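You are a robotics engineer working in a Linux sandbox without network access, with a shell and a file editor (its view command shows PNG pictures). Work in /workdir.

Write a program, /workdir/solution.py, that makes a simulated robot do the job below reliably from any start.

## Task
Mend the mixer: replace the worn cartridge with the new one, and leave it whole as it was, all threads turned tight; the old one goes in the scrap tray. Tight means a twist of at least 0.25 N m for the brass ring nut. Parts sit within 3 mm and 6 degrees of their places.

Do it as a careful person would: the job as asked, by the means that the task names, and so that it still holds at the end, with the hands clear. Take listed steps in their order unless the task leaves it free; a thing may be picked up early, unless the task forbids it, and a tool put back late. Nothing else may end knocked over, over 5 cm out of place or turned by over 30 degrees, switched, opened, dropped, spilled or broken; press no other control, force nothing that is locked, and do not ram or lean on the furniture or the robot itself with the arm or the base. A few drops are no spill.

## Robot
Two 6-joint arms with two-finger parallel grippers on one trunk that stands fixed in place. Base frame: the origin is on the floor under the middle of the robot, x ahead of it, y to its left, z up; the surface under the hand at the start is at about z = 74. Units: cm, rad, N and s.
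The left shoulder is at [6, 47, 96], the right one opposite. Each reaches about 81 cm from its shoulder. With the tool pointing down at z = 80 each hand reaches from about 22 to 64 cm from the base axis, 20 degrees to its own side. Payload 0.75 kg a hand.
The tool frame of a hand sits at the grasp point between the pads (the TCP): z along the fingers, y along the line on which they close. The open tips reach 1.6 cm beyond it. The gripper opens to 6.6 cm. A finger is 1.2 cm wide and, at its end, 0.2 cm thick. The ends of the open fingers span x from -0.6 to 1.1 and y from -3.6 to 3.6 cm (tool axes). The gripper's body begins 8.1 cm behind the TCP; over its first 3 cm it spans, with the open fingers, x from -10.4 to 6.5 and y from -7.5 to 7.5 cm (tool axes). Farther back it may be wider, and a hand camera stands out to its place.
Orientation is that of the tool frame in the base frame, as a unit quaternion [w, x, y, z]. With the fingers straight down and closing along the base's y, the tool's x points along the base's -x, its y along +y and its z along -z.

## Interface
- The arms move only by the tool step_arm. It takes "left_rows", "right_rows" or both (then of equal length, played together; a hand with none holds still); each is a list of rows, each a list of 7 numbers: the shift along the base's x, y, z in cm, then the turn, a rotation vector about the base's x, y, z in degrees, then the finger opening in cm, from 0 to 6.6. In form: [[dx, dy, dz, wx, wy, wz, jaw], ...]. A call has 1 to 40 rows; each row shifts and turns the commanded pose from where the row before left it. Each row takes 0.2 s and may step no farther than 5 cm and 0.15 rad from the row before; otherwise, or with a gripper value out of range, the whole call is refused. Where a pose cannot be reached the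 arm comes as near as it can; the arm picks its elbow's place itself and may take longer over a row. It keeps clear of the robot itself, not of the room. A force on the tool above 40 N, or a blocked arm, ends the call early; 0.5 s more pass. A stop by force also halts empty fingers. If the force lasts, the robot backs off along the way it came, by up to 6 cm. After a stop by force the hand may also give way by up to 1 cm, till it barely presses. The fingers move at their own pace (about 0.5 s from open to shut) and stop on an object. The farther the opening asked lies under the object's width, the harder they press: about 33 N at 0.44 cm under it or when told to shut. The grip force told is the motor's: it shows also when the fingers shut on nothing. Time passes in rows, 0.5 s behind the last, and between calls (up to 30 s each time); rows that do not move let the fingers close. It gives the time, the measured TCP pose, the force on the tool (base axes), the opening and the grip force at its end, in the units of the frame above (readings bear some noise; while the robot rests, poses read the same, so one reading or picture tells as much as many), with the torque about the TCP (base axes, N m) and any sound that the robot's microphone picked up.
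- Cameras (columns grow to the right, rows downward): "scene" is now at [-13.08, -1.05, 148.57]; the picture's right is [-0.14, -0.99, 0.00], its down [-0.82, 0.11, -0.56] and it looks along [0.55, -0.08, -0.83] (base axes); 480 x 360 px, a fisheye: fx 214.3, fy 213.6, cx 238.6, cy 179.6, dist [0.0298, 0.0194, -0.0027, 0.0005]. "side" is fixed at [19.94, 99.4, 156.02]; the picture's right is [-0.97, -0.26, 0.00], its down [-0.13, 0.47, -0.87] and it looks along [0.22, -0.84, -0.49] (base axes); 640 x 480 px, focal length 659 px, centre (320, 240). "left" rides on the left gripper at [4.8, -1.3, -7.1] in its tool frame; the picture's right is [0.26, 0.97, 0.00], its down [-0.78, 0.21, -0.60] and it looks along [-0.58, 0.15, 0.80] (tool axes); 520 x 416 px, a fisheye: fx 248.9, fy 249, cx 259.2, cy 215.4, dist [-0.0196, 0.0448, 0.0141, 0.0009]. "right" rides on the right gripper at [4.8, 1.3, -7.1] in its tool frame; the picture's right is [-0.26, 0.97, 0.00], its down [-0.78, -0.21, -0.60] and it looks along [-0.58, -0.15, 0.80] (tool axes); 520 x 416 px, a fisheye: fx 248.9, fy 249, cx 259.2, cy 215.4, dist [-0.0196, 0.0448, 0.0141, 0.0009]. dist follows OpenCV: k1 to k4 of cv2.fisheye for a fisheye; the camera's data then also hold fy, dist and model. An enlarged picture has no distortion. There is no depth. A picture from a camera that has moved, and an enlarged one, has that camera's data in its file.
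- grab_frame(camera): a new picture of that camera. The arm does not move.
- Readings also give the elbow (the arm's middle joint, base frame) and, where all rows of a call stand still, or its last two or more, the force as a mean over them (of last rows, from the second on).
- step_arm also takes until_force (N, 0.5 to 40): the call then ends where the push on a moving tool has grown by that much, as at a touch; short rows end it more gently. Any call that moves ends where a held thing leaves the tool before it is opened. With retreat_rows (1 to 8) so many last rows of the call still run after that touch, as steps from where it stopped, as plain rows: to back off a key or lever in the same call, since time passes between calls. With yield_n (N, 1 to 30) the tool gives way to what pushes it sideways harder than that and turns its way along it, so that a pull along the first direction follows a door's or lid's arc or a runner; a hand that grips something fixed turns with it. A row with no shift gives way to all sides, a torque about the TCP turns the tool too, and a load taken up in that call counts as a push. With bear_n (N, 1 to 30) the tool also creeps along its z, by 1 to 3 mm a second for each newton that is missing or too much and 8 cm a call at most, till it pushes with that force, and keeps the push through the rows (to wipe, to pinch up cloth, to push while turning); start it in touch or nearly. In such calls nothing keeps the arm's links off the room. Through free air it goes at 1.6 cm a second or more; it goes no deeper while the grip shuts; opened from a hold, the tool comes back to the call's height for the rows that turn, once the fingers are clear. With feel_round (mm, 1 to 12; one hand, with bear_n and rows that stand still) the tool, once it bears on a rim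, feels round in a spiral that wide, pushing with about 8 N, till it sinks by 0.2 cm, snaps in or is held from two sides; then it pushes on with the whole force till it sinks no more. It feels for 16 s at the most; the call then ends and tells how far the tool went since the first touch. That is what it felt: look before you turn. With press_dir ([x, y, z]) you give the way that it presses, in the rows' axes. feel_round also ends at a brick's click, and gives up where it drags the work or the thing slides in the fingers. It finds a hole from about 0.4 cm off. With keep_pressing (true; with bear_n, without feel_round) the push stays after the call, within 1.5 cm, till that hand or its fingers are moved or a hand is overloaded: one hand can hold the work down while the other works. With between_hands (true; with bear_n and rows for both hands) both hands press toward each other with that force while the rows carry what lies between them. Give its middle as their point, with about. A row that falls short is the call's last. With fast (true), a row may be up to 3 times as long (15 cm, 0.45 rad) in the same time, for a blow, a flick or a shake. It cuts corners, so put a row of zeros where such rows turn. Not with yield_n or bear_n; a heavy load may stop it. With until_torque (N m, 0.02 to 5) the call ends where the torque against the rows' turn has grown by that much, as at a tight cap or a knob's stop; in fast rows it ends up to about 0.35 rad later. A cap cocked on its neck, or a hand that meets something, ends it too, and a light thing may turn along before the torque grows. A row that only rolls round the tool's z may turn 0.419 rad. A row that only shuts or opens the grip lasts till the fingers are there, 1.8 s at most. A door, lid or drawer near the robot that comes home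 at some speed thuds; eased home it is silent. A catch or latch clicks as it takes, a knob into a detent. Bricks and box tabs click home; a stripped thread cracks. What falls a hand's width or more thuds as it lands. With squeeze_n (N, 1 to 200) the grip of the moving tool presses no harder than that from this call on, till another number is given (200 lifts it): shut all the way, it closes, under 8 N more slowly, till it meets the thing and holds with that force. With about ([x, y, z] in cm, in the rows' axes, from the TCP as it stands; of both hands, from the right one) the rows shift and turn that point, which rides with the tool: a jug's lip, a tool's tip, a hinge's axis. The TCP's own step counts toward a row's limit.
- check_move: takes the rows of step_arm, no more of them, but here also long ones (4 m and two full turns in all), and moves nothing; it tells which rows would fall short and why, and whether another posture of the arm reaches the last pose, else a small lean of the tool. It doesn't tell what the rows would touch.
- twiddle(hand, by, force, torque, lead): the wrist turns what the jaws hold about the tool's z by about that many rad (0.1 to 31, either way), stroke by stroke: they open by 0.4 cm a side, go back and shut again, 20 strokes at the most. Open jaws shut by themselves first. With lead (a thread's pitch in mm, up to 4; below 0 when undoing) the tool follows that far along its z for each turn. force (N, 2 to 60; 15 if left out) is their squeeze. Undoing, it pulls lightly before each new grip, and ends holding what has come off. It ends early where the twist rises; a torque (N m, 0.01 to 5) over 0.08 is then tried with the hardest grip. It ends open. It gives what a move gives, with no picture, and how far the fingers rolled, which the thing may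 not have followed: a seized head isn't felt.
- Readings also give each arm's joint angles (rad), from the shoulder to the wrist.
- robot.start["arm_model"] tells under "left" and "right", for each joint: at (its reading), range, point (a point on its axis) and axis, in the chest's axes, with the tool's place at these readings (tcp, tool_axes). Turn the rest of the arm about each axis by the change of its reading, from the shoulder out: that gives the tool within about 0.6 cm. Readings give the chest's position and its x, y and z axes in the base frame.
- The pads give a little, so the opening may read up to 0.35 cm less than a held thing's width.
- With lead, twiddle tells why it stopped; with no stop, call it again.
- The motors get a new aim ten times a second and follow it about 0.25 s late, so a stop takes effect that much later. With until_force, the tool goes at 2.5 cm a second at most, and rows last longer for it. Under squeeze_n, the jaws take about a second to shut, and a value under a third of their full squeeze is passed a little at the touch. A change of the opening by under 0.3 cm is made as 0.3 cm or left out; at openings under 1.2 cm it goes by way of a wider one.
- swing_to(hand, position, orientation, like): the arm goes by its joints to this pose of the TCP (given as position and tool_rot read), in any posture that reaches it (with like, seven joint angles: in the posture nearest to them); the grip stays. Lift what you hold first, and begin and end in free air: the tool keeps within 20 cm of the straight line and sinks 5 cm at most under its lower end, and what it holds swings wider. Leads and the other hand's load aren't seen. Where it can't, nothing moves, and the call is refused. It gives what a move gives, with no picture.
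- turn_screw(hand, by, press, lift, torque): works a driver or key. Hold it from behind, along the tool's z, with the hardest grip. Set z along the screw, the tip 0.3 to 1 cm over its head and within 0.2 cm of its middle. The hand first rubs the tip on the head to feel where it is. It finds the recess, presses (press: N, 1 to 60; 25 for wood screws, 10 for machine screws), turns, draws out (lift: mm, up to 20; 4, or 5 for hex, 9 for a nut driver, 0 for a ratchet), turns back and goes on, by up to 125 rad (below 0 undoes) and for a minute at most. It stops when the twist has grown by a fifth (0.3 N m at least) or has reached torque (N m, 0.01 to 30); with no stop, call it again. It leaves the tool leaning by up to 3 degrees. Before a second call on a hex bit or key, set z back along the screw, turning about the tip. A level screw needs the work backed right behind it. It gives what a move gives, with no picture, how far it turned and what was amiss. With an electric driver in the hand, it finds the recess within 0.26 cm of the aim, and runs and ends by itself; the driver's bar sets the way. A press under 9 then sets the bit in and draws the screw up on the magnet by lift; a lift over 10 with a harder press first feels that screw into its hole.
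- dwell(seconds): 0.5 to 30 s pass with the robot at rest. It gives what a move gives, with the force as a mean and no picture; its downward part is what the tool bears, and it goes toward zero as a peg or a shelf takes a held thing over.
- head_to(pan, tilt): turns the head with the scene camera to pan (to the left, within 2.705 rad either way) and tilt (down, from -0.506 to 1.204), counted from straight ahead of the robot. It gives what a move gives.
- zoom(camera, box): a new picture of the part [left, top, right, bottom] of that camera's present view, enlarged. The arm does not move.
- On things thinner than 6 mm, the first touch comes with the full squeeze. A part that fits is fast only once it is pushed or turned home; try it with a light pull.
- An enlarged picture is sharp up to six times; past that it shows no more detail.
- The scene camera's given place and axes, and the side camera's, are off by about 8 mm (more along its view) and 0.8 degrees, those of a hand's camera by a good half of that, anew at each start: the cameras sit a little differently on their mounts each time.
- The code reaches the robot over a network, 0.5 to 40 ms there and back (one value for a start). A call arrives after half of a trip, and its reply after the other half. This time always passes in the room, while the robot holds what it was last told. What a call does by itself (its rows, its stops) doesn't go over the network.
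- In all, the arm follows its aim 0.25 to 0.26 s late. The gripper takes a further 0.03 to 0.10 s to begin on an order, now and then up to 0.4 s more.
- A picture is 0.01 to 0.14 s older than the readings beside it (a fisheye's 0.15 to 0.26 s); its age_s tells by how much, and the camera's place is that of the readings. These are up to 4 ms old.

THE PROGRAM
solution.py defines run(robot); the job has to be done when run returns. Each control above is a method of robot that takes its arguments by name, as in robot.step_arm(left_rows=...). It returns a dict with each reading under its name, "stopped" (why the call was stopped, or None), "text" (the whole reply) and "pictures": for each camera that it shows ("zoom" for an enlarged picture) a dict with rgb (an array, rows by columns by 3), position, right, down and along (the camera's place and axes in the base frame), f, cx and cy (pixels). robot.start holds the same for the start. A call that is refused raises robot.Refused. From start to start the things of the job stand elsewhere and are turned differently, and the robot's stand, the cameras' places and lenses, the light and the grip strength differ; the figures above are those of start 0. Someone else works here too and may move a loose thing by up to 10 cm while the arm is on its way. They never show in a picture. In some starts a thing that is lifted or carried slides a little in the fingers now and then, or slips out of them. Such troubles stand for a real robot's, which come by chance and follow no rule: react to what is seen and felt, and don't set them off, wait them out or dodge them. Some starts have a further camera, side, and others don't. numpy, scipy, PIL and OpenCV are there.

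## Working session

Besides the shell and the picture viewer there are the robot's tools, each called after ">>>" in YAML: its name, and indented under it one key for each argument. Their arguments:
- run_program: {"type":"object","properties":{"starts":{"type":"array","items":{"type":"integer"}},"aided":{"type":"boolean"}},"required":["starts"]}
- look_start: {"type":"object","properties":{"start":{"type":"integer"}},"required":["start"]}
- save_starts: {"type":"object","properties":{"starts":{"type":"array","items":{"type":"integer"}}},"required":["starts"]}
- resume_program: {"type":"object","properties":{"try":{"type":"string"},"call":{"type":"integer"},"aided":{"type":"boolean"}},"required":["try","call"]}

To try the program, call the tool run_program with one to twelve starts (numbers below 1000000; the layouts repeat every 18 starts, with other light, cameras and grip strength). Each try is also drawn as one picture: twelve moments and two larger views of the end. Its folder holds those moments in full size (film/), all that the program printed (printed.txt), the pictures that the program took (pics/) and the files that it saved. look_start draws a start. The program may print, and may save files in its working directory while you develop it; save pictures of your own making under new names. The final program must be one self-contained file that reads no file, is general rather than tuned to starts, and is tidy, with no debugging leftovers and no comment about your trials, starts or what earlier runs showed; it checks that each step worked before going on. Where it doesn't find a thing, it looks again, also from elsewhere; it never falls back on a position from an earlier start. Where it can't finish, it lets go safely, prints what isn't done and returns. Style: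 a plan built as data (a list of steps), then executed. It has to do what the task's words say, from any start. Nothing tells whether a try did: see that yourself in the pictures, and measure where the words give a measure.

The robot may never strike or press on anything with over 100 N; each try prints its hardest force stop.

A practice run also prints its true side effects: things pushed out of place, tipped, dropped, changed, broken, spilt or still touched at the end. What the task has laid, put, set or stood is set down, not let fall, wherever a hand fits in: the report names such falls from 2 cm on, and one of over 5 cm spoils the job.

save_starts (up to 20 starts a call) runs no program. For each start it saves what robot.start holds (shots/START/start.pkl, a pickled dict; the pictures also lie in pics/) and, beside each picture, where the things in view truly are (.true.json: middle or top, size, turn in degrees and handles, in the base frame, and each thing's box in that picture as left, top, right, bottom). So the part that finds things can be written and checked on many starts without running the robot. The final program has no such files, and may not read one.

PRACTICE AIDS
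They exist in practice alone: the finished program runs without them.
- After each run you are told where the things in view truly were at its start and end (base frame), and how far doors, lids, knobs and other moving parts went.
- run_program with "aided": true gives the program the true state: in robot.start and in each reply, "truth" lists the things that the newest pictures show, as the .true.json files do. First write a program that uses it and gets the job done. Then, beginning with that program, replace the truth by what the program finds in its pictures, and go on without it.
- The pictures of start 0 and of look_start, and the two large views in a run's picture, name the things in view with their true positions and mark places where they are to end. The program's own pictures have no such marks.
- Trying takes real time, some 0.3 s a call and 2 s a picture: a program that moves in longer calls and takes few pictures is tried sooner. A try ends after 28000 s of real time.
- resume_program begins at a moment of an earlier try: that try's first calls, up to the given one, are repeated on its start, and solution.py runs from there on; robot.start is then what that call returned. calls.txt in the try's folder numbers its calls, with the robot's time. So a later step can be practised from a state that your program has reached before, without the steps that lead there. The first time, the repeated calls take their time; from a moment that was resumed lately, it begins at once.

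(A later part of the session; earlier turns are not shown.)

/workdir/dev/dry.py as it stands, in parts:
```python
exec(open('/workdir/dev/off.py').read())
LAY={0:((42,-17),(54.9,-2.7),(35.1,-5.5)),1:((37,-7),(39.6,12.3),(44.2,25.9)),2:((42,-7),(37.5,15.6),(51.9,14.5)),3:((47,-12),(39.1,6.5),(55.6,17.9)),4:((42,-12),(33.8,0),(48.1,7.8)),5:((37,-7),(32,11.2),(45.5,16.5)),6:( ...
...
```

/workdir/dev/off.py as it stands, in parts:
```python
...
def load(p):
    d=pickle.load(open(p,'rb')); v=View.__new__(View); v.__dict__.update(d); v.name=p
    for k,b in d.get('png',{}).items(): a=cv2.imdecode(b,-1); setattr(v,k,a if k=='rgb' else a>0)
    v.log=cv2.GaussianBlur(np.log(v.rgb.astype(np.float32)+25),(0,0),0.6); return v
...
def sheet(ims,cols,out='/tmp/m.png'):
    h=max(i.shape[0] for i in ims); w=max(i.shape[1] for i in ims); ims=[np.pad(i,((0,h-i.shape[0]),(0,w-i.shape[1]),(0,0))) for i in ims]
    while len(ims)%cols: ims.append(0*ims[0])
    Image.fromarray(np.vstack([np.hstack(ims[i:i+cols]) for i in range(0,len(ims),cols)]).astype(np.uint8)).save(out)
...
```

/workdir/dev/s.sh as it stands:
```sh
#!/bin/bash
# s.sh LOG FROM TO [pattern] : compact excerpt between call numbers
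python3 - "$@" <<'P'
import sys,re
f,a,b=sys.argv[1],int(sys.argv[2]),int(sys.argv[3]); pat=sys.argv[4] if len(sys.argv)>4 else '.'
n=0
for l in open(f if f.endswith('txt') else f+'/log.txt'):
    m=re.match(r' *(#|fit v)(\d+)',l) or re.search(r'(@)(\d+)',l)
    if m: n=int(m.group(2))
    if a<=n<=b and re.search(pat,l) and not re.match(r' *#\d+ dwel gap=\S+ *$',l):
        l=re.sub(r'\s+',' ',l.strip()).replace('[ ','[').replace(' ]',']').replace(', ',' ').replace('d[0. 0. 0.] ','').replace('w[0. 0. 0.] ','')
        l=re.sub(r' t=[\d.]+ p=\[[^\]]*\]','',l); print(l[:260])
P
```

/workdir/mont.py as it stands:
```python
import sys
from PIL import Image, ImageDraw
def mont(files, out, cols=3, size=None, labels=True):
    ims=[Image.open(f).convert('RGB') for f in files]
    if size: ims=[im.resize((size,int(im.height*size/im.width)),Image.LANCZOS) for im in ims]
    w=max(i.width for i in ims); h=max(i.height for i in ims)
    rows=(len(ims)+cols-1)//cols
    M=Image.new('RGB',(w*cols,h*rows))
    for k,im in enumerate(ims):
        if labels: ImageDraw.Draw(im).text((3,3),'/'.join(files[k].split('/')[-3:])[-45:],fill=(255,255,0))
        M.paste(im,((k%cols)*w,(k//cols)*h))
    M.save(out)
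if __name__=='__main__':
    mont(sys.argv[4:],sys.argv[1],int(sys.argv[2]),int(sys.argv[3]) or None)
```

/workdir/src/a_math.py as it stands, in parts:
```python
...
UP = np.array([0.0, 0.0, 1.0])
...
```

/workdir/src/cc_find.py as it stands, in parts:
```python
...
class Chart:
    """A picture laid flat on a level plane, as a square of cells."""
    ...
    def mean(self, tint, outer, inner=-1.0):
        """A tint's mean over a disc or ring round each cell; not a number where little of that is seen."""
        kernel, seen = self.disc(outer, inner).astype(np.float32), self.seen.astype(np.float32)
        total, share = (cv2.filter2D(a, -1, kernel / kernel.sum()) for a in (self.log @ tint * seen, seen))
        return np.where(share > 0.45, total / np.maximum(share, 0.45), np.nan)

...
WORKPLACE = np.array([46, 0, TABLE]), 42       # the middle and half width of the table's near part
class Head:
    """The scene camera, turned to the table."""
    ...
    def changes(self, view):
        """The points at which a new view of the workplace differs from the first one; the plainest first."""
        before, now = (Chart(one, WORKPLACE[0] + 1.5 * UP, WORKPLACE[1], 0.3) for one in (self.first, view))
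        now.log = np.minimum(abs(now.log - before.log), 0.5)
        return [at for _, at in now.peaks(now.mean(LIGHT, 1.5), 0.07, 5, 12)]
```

>>> run_program:
  starts: [0,2,4,8]
  aided: true

```text
start 0: the program ran to its end; ended at 731 s after 444 calls; force stops 0; side effects: mixer worn was dropped, not set down; picture: runs/043_start0/film.png
truly, at the start (base frame, cm): new cartridge middle [54.9, -2.7, 77.4], turned 103.0 degrees; dome cover middle [42.0, -17.0, 87.2], turned -125.0 degrees; mixer lever middle [44.6, -18.8, 91.4], turned -125.0 degrees; scrap tray top [35.1, -5.5, 74.4], turned -173.0 degrees; scrap tray middle [35.1, -5.5, 75.2], turned -173.0 degrees
truly, at the end (base frame, cm): new cartridge middle [42.0, -17.0, 87.6], turned 56.0 degrees; brass ring nut middle [44.3, -4.2, 75.0], turned 42.0 degrees; dome cover middle [30.2, -26.9, 76.0], turned -120.0 degrees; mixer lever middle [30.9, 7.5, 75.9], turned 0.0 degrees; worn cartridge middle [37.1, -1.1, 77.2], turned -85.0 degrees; scrap tray top [35.0, -4.7, 74.4], turned -170.0 degrees
take the lever off: the lever slipped out of the hand
put the worn cartridge in the scrap tray: the worn cartridge slipped out of the hand
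put the worn cartridge in the scrap tray: the right hand cannot get at the worn cartridge
screw the ring nut on: the ring nut slipped out of the hand
screw the ring nut on: the right hand cannot get at the ring nut
screw the ring nut on: the right hand cannot get at the ring nut
screw the ring nut on: the right hand cannot get at the ring nut
screw the ring nut on: the right hand cannot get at the ring nut
screw the ring nut on: the right hand cannot get at the ring nut
Not done: screw the ring nut on; press the dome cover on; press the lever on

start 2: the program ran to its end; ended at 167 s after 98 calls; force stops 0; side effects: none; picture: runs/043_start2/film.png
truly, at the start (base frame, cm): new cartridge middle [37.5, 15.6, 77.4], turned 39.0 degrees; dome cover middle [42.0, -7.0, 87.2], turned -125.0 degrees; mixer lever middle [44.6, -8.8, 91.4], turned -125.0 degrees; scrap tray top [51.9, 14.5, 74.4], turned 75.0 degrees; scrap tray middle [51.9, 14.5, 75.2], turned 75.0 degrees
truly, at the end (base frame, cm): new cartridge middle [37.5, 15.6, 77.4], turned 39.0 degrees; dome cover middle [42.0, -7.0, 87.3], turned -131.0 degrees; mixer lever middle [30.7, -21.2, 75.9], turned -150.0 degrees; worn cartridge middle [42.0, -7.0, 87.6], turned -125.0 degrees; scrap tray top [51.9, 14.5, 74.4], turned 75.0 degrees
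take the dome cover off: the dome cover slipped out of the hand
take the dome cover off: the right hand cannot get at the dome cover
take the dome cover off: the right hand cannot get at the dome cover
take the dome cover off: the right hand cannot get at the dome cover
take the dome cover off: the right hand cannot get at the dome cover
take the dome cover off: the right hand cannot get at the dome cover
Not done: take the dome cover off; take the ring nut off; put the worn cartridge in the scrap tray; put the new cartridge in; screw the ring nut on; press the dome cover on; press the lever on

start 4: the program ran to its end; ended at 327 s after 184 calls; force stops 0; side effects: none; picture: runs/043_start4/film.png
truly, at the start (base frame, cm): new cartridge middle [33.8, 0.0, 77.4], turned -139.0 degrees; dome cover middle [42.0, -12.0, 87.2], turned -125.0 degrees; mixer lever middle [44.6, -13.8, 91.4], turned -125.0 degrees; scrap tray top [48.1, 7.8, 74.4], turned -122.0 degrees; scrap tray middle [48.1, 7.8, 75.2], turned -122.0 degrees
truly, at the end (base frame, cm): new cartridge middle [33.8, 0.0, 77.4], turned -139.0 degrees; brass ring nut middle [42.1, -11.7, 88.4], turned 50.0 degrees; dome cover middle [30.3, -9.2, 76.0], turned -15.0 degrees; mixer lever middle [30.7, -26.1, 75.9], turned -150.0 degrees; worn cartridge middle [42.0, -12.0, 87.6], turned -125.0 degrees; scrap tray top [48.1, 7.8, 74.4], turned -122.0 degrees; dome nut middle [56.0, 57.0, 75.0], turned 90.0 degrees
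take the ring nut off: the ring nut slipped out of the hand
take the ring nut off: the right hand cannot get at the ring nut
take the ring nut off: the right hand cannot get at the ring nut
take the ring nut off: the right hand cannot get at the ring nut
take the ring nut off: the right hand cannot get at the ring nut
take the ring nut off: the right hand cannot get at the ring nut
Not done: take the ring nut off; put the worn cartridge in the scrap tray; put the new cartridge in; screw the ring nut on; press the dome cover on; press the lever on

start 8: the program ran to its end; ended at 934 s after 536 calls; force stops 0; side effects: none; picture: runs/043_start8/film.png
truly, at the start (base frame, cm): new cartridge middle [52.0, 5.7, 77.4], turned -135.0 degrees; dome cover middle [42.0, -12.0, 87.2], turned -125.0 degrees; mixer lever middle [44.6, -13.8, 91.4], turned -125.0 degrees; scrap tray top [39.8, 26.1, 74.4], turned -90.0 degrees; scrap tray middle [39.8, 26.1, 75.2], turned -90.0 degrees
truly, at the end (base frame, cm): new cartridge middle [52.0, 5.7, 77.4], turned -135.0 degrees; brass ring nut middle [29.2, -11.5, 75.0], turned 93.0 degrees; dome cover middle [34.6, -2.0, 76.0], turned -45.0 degrees; mixer lever middle [31.2, -26.6, 75.9], turned -150.0 degrees; worn cartridge middle [42.0, -12.0, 87.6], turned -125.0 degrees; scrap tray top [39.8, 26.1, 74.4], turned -90.0 degrees; scrap tray middle [39.8, 26.1, 75.2], turned -90.0 degrees
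put the worn cartridge in the scrap tray: the worn cartridge slipped out of the hand
put the worn cartridge in the scrap tray: the fingers did not close on the worn cartridge
put the worn cartridge in the scrap tray: the hand does not come to rest over the worn cartridge
put the worn cartridge in the scrap tray: the fingers did not close on the worn cartridge
put the worn cartridge in the scrap tray: the hand does not come to rest over the worn cartridge
put the worn cartridge in the scrap tray: the hand does not come to rest over the worn cartridge
Not done: put the worn cartridge in the scrap tray; put the new cartridge in; screw the ring nut on; press the dome cover on; press the lever on
```

```bash
cd /workdir && for k in 0 2 4 8; do echo "=== $k"; grep -n "DROP\|= over\|!!\|> hand_over\|> pick_up\|> set_down" runs/043_start$k/log.txt | cut -c1-230 | sed 's/  */ /g' | uniq -f1 | head -34; done
```

```text
=== 0
72: > pick_up right lever [0] @33
98: DROP lever (4, 'top') [ 41.38 -16.4 92.76]
101: !! the lever slipped out of the hand
183: = over [ 41.31 -16.41 89.75] z[-0.1 -0.1] yaw -36.8 lean 0 <true#60 [44.6, -18.9, 91.5] foot 89.6 yaw -37.0 tilt 0>
187: > pick_up right lever @60
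197: = over [ 41.25 -16.39 89.75] z[0.1 0. ] yaw -36.8 lean 0 <true#65 [44.6, -18.9, 91.5] foot 89.6 yaw -37.0 tilt 0>
208: = over [ 41.27 -16.43 89.71] z[ 0.2 -0.1] yaw -37.2 lean 0 <true#71 [44.6, -18.9, 91.5] foot 89.6 yaw -37.0 tilt 0>
229: > set_down right [29.7 4.33 74. ] z[0. 0.] yaw 90.0 @81
264: > pick_up right dome cover [0] @99
293: > set_down right [ 29.7 -26.87 74. ] z[0. 0.] yaw -30.0 @114
406: > pick_up right ring nut [15] @187
433: > set_down right [44.1 1.93 74. ] z[0. 0.] yaw -45.0 @200
465: > pick_up right worn cartridge (0,) @216
495: DROP worn cartridge (7, 'low') [35.12 -6.14 78.93]
498: !! the worn cartridge slipped out of the hand
529: = over False False <true#242 [37.1, -1.1, 77.2] foot 74.3 yaw 5.0 tilt 64>
543: = over [36.65 -2.22 75.14] z[-3.6 -2.4] yaw -0.1 lean 4 <true#247 [37.1, -1.1, 77.2] foot 74.3 yaw 5.0 tilt 64>
551: > pick_up right worn cartridge @247
562: = over False False <true#253 [37.1, -1.1, 77.2] foot 74.3 yaw 5.0 tilt 64>
587: = over False False <true#261 [37.1, -1.1, 77.2] foot 74.3 yaw 5.0 tilt 64>
601: = over [36.88 -3.76 75.69] z[-7.8 54.4] yaw -171.8 lean 74 <true#266 [37.1, -1.1, 77.2] foot 74.3 yaw 5.0 tilt 64>
602: !! the right hand cannot get at the worn cartridge
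616: > pick_up right new cartridge [28] @268
656: > set_down right [ 28.5 -14.87 74. ] z[0. 0.] yaw 30.0 @289
693: > pick_up right new cartridge (0,) @310
824: > pick_up right ring nut (0, 15, 28) @373
899: DROP ring nut (9, 'high') [43.11 -5.16 85.72]
902: !! the ring nut slipped out of the hand
936: = over [ 54.47 -21.3 76.89] z[-32. -47.4] yaw -34.0 lean 93 <true#433 [44.3, -4.2, 75.0] foot 74.0 yaw 132.0 tilt 0>
940: > pick_up right ring nut @433
942: !! the right hand cannot get at the ring nut
953: > pick_up right ring nut @435
955: !! the right hand cannot get at the ring nut
966: > pick_up right ring nut @437
=== 2
77: > pick_up right lever [0] @36
103: > set_down right [ 28.73 -19.41 74. ] z[0. 0.] yaw -60.0 @48
133: > pick_up right dome cover [0] @63
157: DROP dome cover (5, 'top') [41.61 -7.74 92.89]
160: !! the dome cover slipped out of the hand
193: = over [61.41 -8.62 76.55] z[-18.9 52.1] yaw -159.7 lean 76 <true#87 [42.0, -7.0, 87.3] foot 85.3 yaw -41.0 tilt 0>
197: > pick_up right dome cover @87
199: !! the right hand cannot get at the dome cover
209: > pick_up right dome cover @89
211: !! the right hand cannot get at the dome cover
221: > pick_up right dome cover @91
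223: !! the right hand cannot get at the dome cover
233: > pick_up right dome cover @93
235: !! the right hand cannot get at the dome cover
245: > pick_up right dome cover @95
247: !! the right hand cannot get at the dome cover
=== 4
73: > pick_up right lever [0] @34
99: > set_down right [ 28.07 -22.87 74. ] z[0. 0.] yaw -60.0 @46
128: > pick_up right dome cover [0] @60
156: > set_down right [29.27 -8.47 74. ] z[0. 0.] yaw 75.0 @74
271: > pick_up right ring nut [15] @149
295: DROP ring nut (6, 'top') [ 41.1 -11.16 92.9 ]
298: !! the ring nut slipped out of the hand
331: = over [ 53.91 -18.33 75.69] z[-31.2 -47.8] yaw -33.1 lean 95 <true#173 [42.1, -11.7, 88.4] foot 86.6 yaw 140.0 tilt 17>
335: > pick_up right ring nut @173
337: !! the right hand cannot get at the ring nut
347: > pick_up right ring nut @175
349: !! the right hand cannot get at the ring nut
359: > pick_up right ring nut @177
361: !! the right hand cannot get at the ring nut
371: > pick_up right ring nut @179
373: !! the right hand cannot get at the ring nut
383: > pick_up right ring nut @181
385: !! the right hand cannot get at the ring nut
=== 8
76: > pick_up right lever [0] @36
100: > set_down right [ 28.45 -23.82 74. ] z[0. 0.] yaw -60.0 @46
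136: > pick_up right dome cover [0] @65
166: > set_down right [34.45 -2.22 74. ] z[0. 0.] yaw 45.0 @81
288: > pick_up right ring nut [0] @160
314: > set_down right [ 28.45 -11.82 74. ] z[0. 0.] yaw 0.0 @172
347: > pick_up right worn cartridge (0,) @189
374: DROP worn cartridge (7, 'top') [ 41.23 -12.23 89.08]
377: !! the worn cartridge slipped out of the hand
408: = over False False <true#215 [42.0, -12.0, 87.6] foot 84.2 yaw -33.0 tilt 0>
429: = over False False <true#219 [42.0, -12.0, 87.6] foot 84.2 yaw -33.0 tilt 0>
455: = over [ 41.57 -11.91 84.49] z[-7.3 -6.3] yaw -0.4 lean 10 <true#224 [42.0, -12.0, 87.6] foot 84.2 yaw -33.0 tilt 0>
462: > pick_up right worn cartridge @224
471: = over [ 41.11 -12.03 84.46] z[-7.3 -6.5] yaw -0.4 lean 10 <true#228 [42.0, -12.0, 87.6] foot 84.2 yaw -33.0 tilt 0>
488: = over [ 41.03 -12.15 84.95] z[-8.1 -8. ] yaw -0.6 lean 11 <true#240 [42.0, -12.0, 87.6] foot 84.2 yaw -33.0 tilt 0>
504: = over [ 40.94 -12. 85. ] z[-9.1 -9. ] yaw -0.7 lean 13 <true#251 [42.0, -12.0, 87.6] foot 84.2 yaw -33.0 tilt 0>
522: !! the fingers did not close on the worn cartridge
554: = over False False <true#271 [42.0, -12.0, 87.6] foot 84.2 yaw -35.0 tilt 0>
578: = over False False <true#278 [42.0, -12.0, 87.6] foot 84.2 yaw -35.0 tilt 0>
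604: = over [ 41.54 -12.01 84.56] z[-7.2 -5.1] yaw -0.4 lean 9 <true#283 [42.0, -12.0, 87.6] foot 84.2 yaw -35.0 tilt 0>
611: > pick_up right worn cartridge @283
621: = over [ 41.37 -12.18 85.54] z[-7.3 -4.1] yaw -0.4 lean 8 <true#288 [42.0, -12.0, 87.6] foot 84.2 yaw -35.0 tilt 0>
637: = over [ 41.46 -12.11 85.69] z[-8.9 -4. ] yaw -0.5 lean 10 <true#299 [42.0, -12.0, 87.6] foot 84.2 yaw -35.0 tilt 0>
650: = over [ 41.46 -12.1 86.04] z[-12.7 -6.5] yaw -0.9 lean 14 <true#307 [42.0, -12.0, 87.6] foot 84.2 yaw -35.0 tilt 0>
667: = over [ 40.85 -12.28 86.11] z[-9.8 -5.9] yaw -0.5 lean 11 <true#319 [42.0, -12.0, 87.6] foot 84.2 yaw -35.0 tilt 0>
679: = over [ 40.99 -12.11 85.71] z[-12.2 -7.2] yaw -0.8 lean 14 <true#326 [42.0, -12.0, 87.6] foot 84.2 yaw -35.0 tilt 0>
693: = over [ 40.83 -12.33 86.22] z[-11.3 -5.6] yaw -0.7 lean 13 <true#335 [42.0, -12.0, 87.6] foot 84.2 yaw -35.0 tilt 0>
706: = over [ 40.68 -12.22 86.84] z[-13.1 -5.5] yaw -0.9 lean 14 <true#343 [42.0, -12.0, 87.6] foot 84.2 yaw -35.0 tilt 0>
707: !! the hand does not come to rest over the worn cartridge
719: > pick_up right worn cartridge @345
728: = over [ 40.92 -12.62 86.27] z[-12.1 -1. ] yaw -0.8 lean 12 <true#349 [42.0, -12.0, 87.6] foot 84.2 yaw -35.0 tilt 0>
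740: = over [ 40.81 -12.34 86.41] z[-13.7 0.4] yaw -0.8 lean 14 <true#356 [42.0, -12.0, 87.6] foot 84.2 yaw -35.0 tilt 0>
749: = over [ 40.83 -11.93 86.57] z[-12.6 0.9] yaw -0.8 lean 13 <true#361 [42.0, -12.0, 87.6] foot 84.2 yaw -35.0 tilt 0>
762: = over [ 40.79 -12.19 86.54] z[-11.2 2.2] yaw -0.8 lean 12 <true#369 [42.0, -12.0, 87.6] foot 84.2 yaw -35.0 tilt 0>
```

View /workdir/runs/043_start0/film.png

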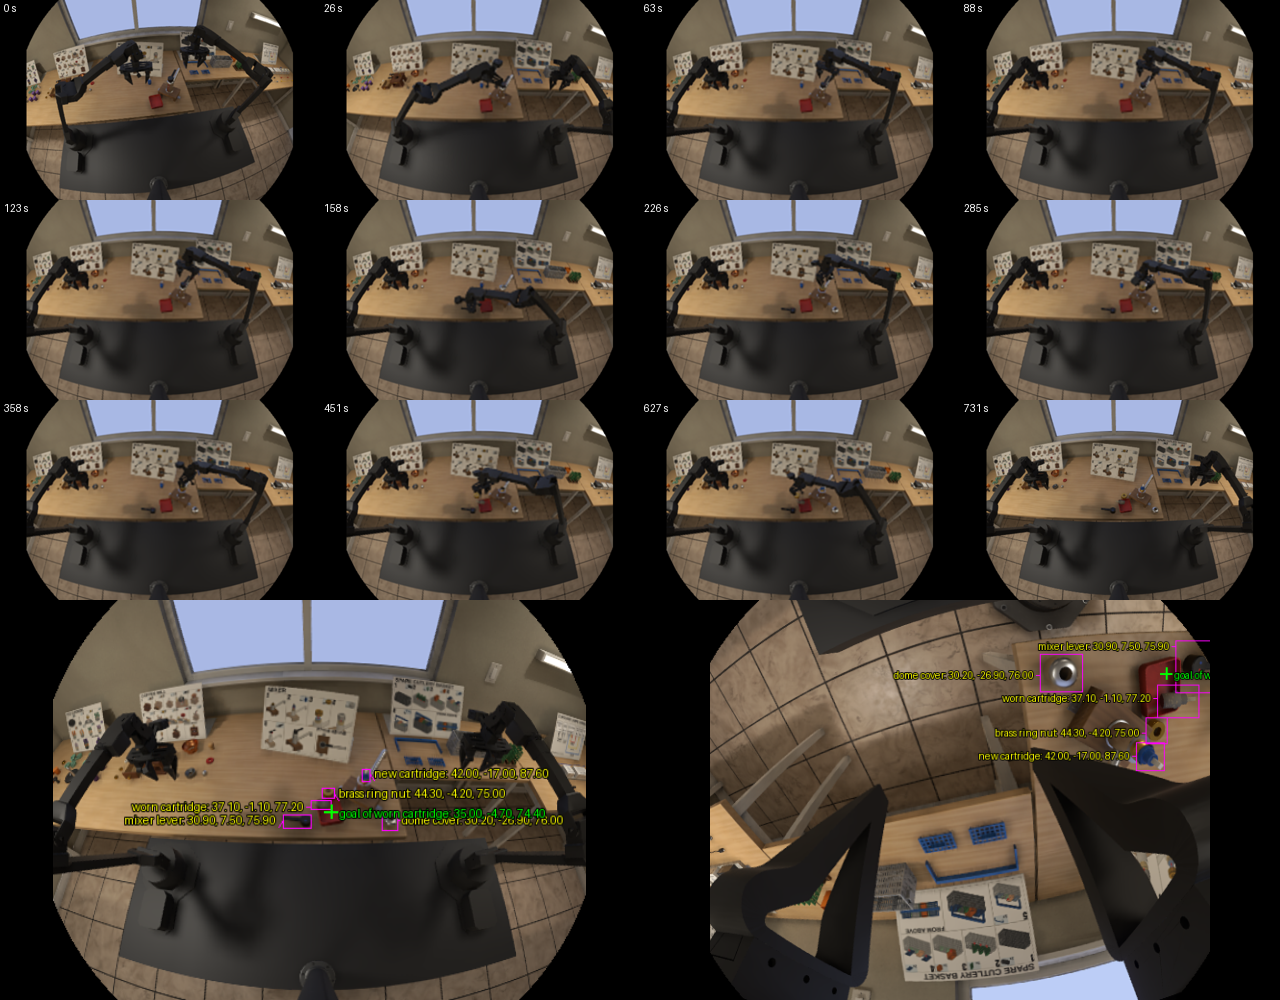

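```bash
cd /workdir && for k in 0 2 4 8; do echo "== $k"; grep -n "> search_fallen" -A3 runs/043_start$k/log.txt | grep "search_fallen" | head -4; ls runs/043_start$k/v*.pkl | head -0; done; ls runs/043_start0 | sort -V | head -20 | tr '\n' ' '; dev/s.sh runs/043_start2 78 88 | cut -c1-170 | grep -v "^fit" | head -20;  dev/s.sh runs/043_start2 78 88 "fit" | sort -t'h' -k3 | cut -c1-60 | tail -5
```

```text
== 0
109:  > search_fallen  lever @50
505: > search_fallen  worn cartridge @234
563:       > search_fallen  worn cartridge @253
911:   > search_fallen  ring nut @424
== 2
168:  > search_fallen  dome cover @78
== 4
306:  > search_fallen  ring nut @164
== 8
384: > search_fallen  worn cartridge @207
529: > search_fallen  worn cartridge @262
787: > search_fallen  worn cartridge @380
calls.txt ck0.pkl ck7.pkl ck9.pkl ck11.pkl ck33.pkl ck99.pkl ck132.pkl ck216.pkl ck268.pkl ck373.pkl ck443.pkl film film.png log.txt pics printed.txt solution.py v5.jpg v5.pkl #78 r n4 d[-0.04 -0.03 2.82] w[-1.3 1.1 -0.3] F=[-14.2 -16.6 -6.5] Tz=-0.02 gap=6.58 gf=0.1
> take_off dome cover @78
> stand_ready right dome cover (0 15 28) @78
> holder dome cover @78
> search_fallen dome cover @78
#79 r n24 d[-15.05 -36.89 8.79] w[1.7 -1.9 -44.4] F=[0.6 0.3 -6.6] Tz=0.0 gap=6.58 gf=0.1
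> look_over dome cover [57.1 -11.4 75.5] @81
> travel right [51.38 -15.44 98.] z[0. 0.] yaw -144.8 @81
#82 r n24 d[24.4 29.29 -8.92] w[-0.9 1.7 35.2] F=[-16.7 -13.1 -5.7] Tz=-0.04 gap=6.58 gf=0.0
= over [61.41 -8.62 76.55] z[-18.9 52.1] yaw -159.7 lean 76 <true#87 [42.0 -7.0 87.3] foot 85.3 yaw -41.0 tilt 0>
> holder dome cover @87
> get_hold dome cover right (0 15 28) @87
> pincher dome cover @87
> pick_up right dome cover @87
> reach_for right dome cover (0,) @87
!! the right hand cannot get at the dome cover
> recover @87
#88 r n2 F=[-2.2 -1.7 1.4] Tz=-0.1 gap=6.58 gf=0.0
> rise right 0.18 @88
fit v86 dome cover n179 sc17 sh0.10 d[-0.14 -0.17 0.03] [-2.
fit v86 dome cover n189 sc8 sh0.04 d[-0.06 -0.1 0.02] [1.5 -
fit v86 dome cover n198 sc7 sh0.04 d[-0.06 0.03 0.05] [-1.6 
fit v86 dome cover n222 sc5 sh0.03 d[-0.03 -0.04 -0.01] [-0.
fit v87 dome cover n124 sc47 sh0.41 d[-0.19 -0.65 0.03] [-1.
```

```bash
cd /workdir && cat > /tmp/q.py <<'E'
exec(open('/workdir/dev/off.py').read())
ims=[]
for d,n in (('043_start0',427),('043_start2',81),('043_start4',167),('043_start8',210)):
    import os
    n=[k for k in range(n-2,n+3) if os.path.exists(f'runs/{d}/v{k}.pkl')][0]
    h=Head.__new__(Head); h.first=load(f'runs/{d}/v6.pkl'); v=load(f'runs/{d}/v{n}.pkl')
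    before, now = (Chart(one, WORKPLACE[0] + 1.5 * UP, WORKPLACE[1], 0.3) for one in (h.first, v))
    diff=np.minimum(abs(now.log-before.log),.5).mean(-1)*500
    a=np.clip(np.exp(now.log)-25,0,255); a[~now.seen]*=.5
    f=lambda x: cv2.resize(x[::-1,::-1][60:250,30:250].astype(np.uint8),None,fx=2,fy=2)
    ims+=[f(a),f(np.dstack([diff]*3)*now.seen[...,None])]; print(d,n,[p[:2].round() for p in h.changes(v)])
sheet(ims,4)
E
ls runs/043_start2 | grep -m4 "^v[0-9].pkl"; python3 /tmp/q.py
```

```text
v5.pkl
v6.pkl
v7.pkl
v8.pkl
043_start0 427 [array([ 60., -24.]), array([ 57., -20.]), array([ 65., -27.]), array([44., -4.]), array([53., -2.]), array([ 37., -10.]), array([30.,  1.]), array([ 28., -23.]), array([37., -5.]), array([28.,  7.]), array([58., -3.]), array([ 32., -11.])]
043_start2 81 [array([ 57., -11.]), array([ 65., -16.]), array([ 62., -12.]), array([ 27., -22.]), array([56., -7.]), array([35.,  0.]), array([ 20., -36.]), array([37.,  6.]), array([27., -2.]), array([40.,  2.]), array([ 19., -27.]), array([ 4., 11.])]
043_start4 167 [array([ 65., -21.]), array([ 57., -16.]), array([ 29., -12.]), array([ 54., -12.]), array([ 26., -20.]), array([ 27., -25.]), array([28., -5.]), array([25., -9.]), array([ 62., -17.]), array([27., 13.]), array([29., 24.]), array([ 20., -32.])]
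043_start8 210 [array([ 62., -20.]), array([ 55., -14.]), array([ 66., -22.]), array([33., -5.]), array([ 20., -33.]), array([ 27., -26.]), array([ 27., -14.]), array([ 19., -28.]), array([30., 27.]), array([ 60., -15.]), array([ 28., -21.]), array([41., -5.])]
```

View /tmp/m.png

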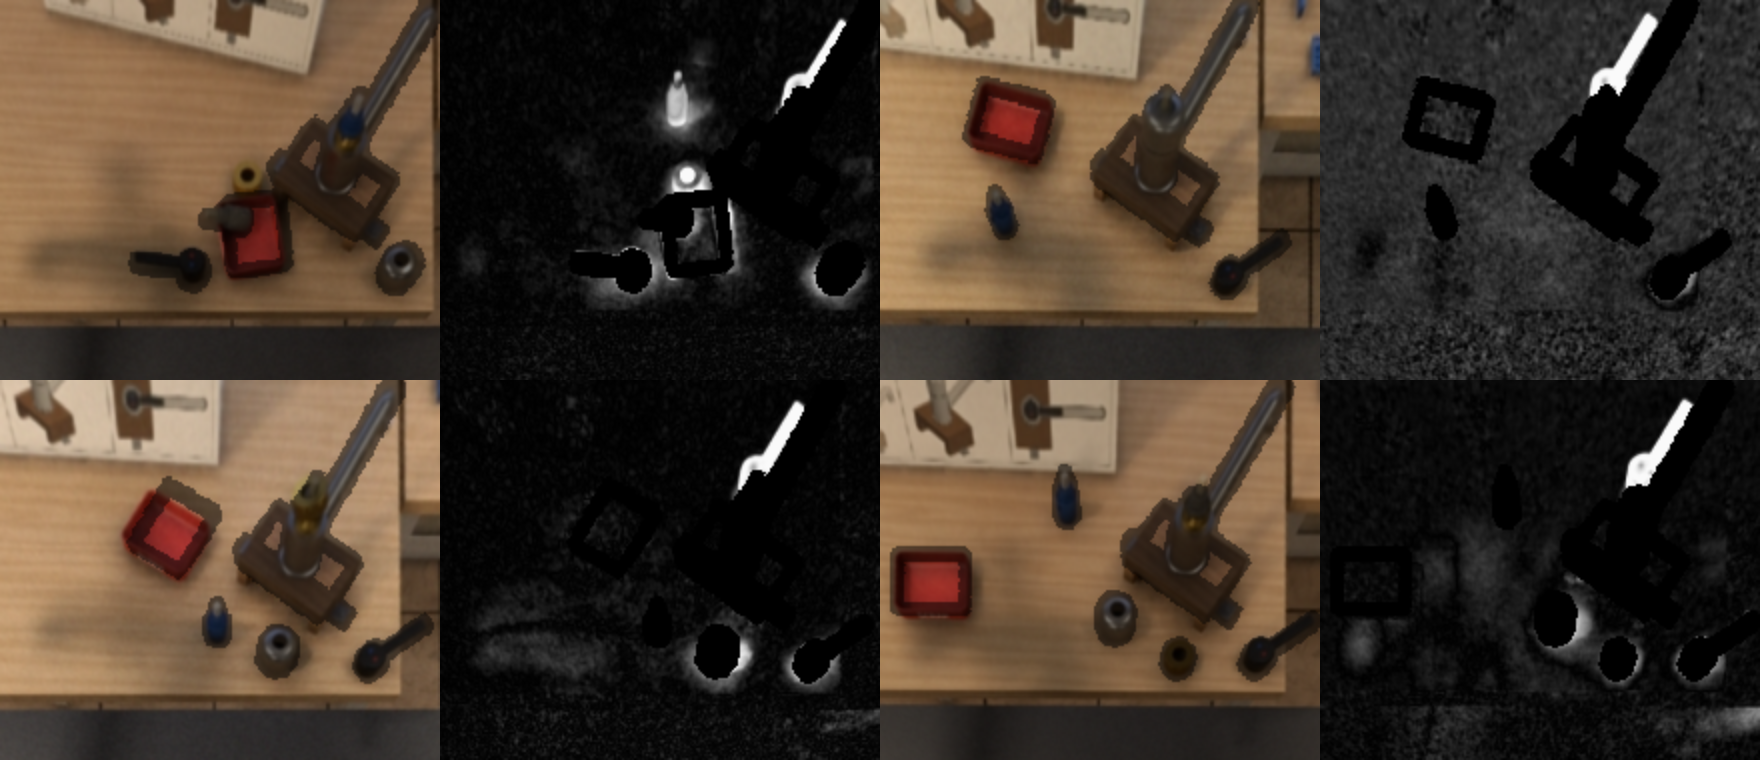

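```bash
cd /workdir && for a in "0 433" "2 87" "4 173" "0 247" "0 266" "8 224"; do set -- $a; dev/s.sh runs/043_start$1 $(($2-1)) $2 "^ *fit" | sort -k7 | awk '{print $2,$5,$6,$7}' | tail -2 | tr '\n' ';'; echo; done; python3 mont.py /tmp/m.png 4 400 runs/043_start0/v432.jpg runs/043_start0/v433.jpg runs/043_start2/v86.jpg runs/043_start2/v87.jpg runs/043_start4/v172.jpg runs/043_start4/v173.jpg runs/043_start0/v247.jpg runs/043_start0/v266.jpg runs/043_start0/v241.jpg runs/043_start8/v223.jpg runs/043_start8/v224.jpg runs/043_start8/v228.jpg
```

```text
v432 n168 sc87 sh0.52;v432 n168 sc88 sh0.52;
v86 n105 sc35 sh0.37;v87 n124 sc47 sh0.41;
v172 n84 sc62 sh0.75;v172 n73 sc56 sh0.79;
v246 n86 sc31 sh0.43;v246 n88 sc39 sh0.46;
v266 n96 sc37 sh0.39;v265 n86 sc33 sh0.45;
v223 n96 sc53 sh0.57;v223 n94 sc51 sh0.58;
```

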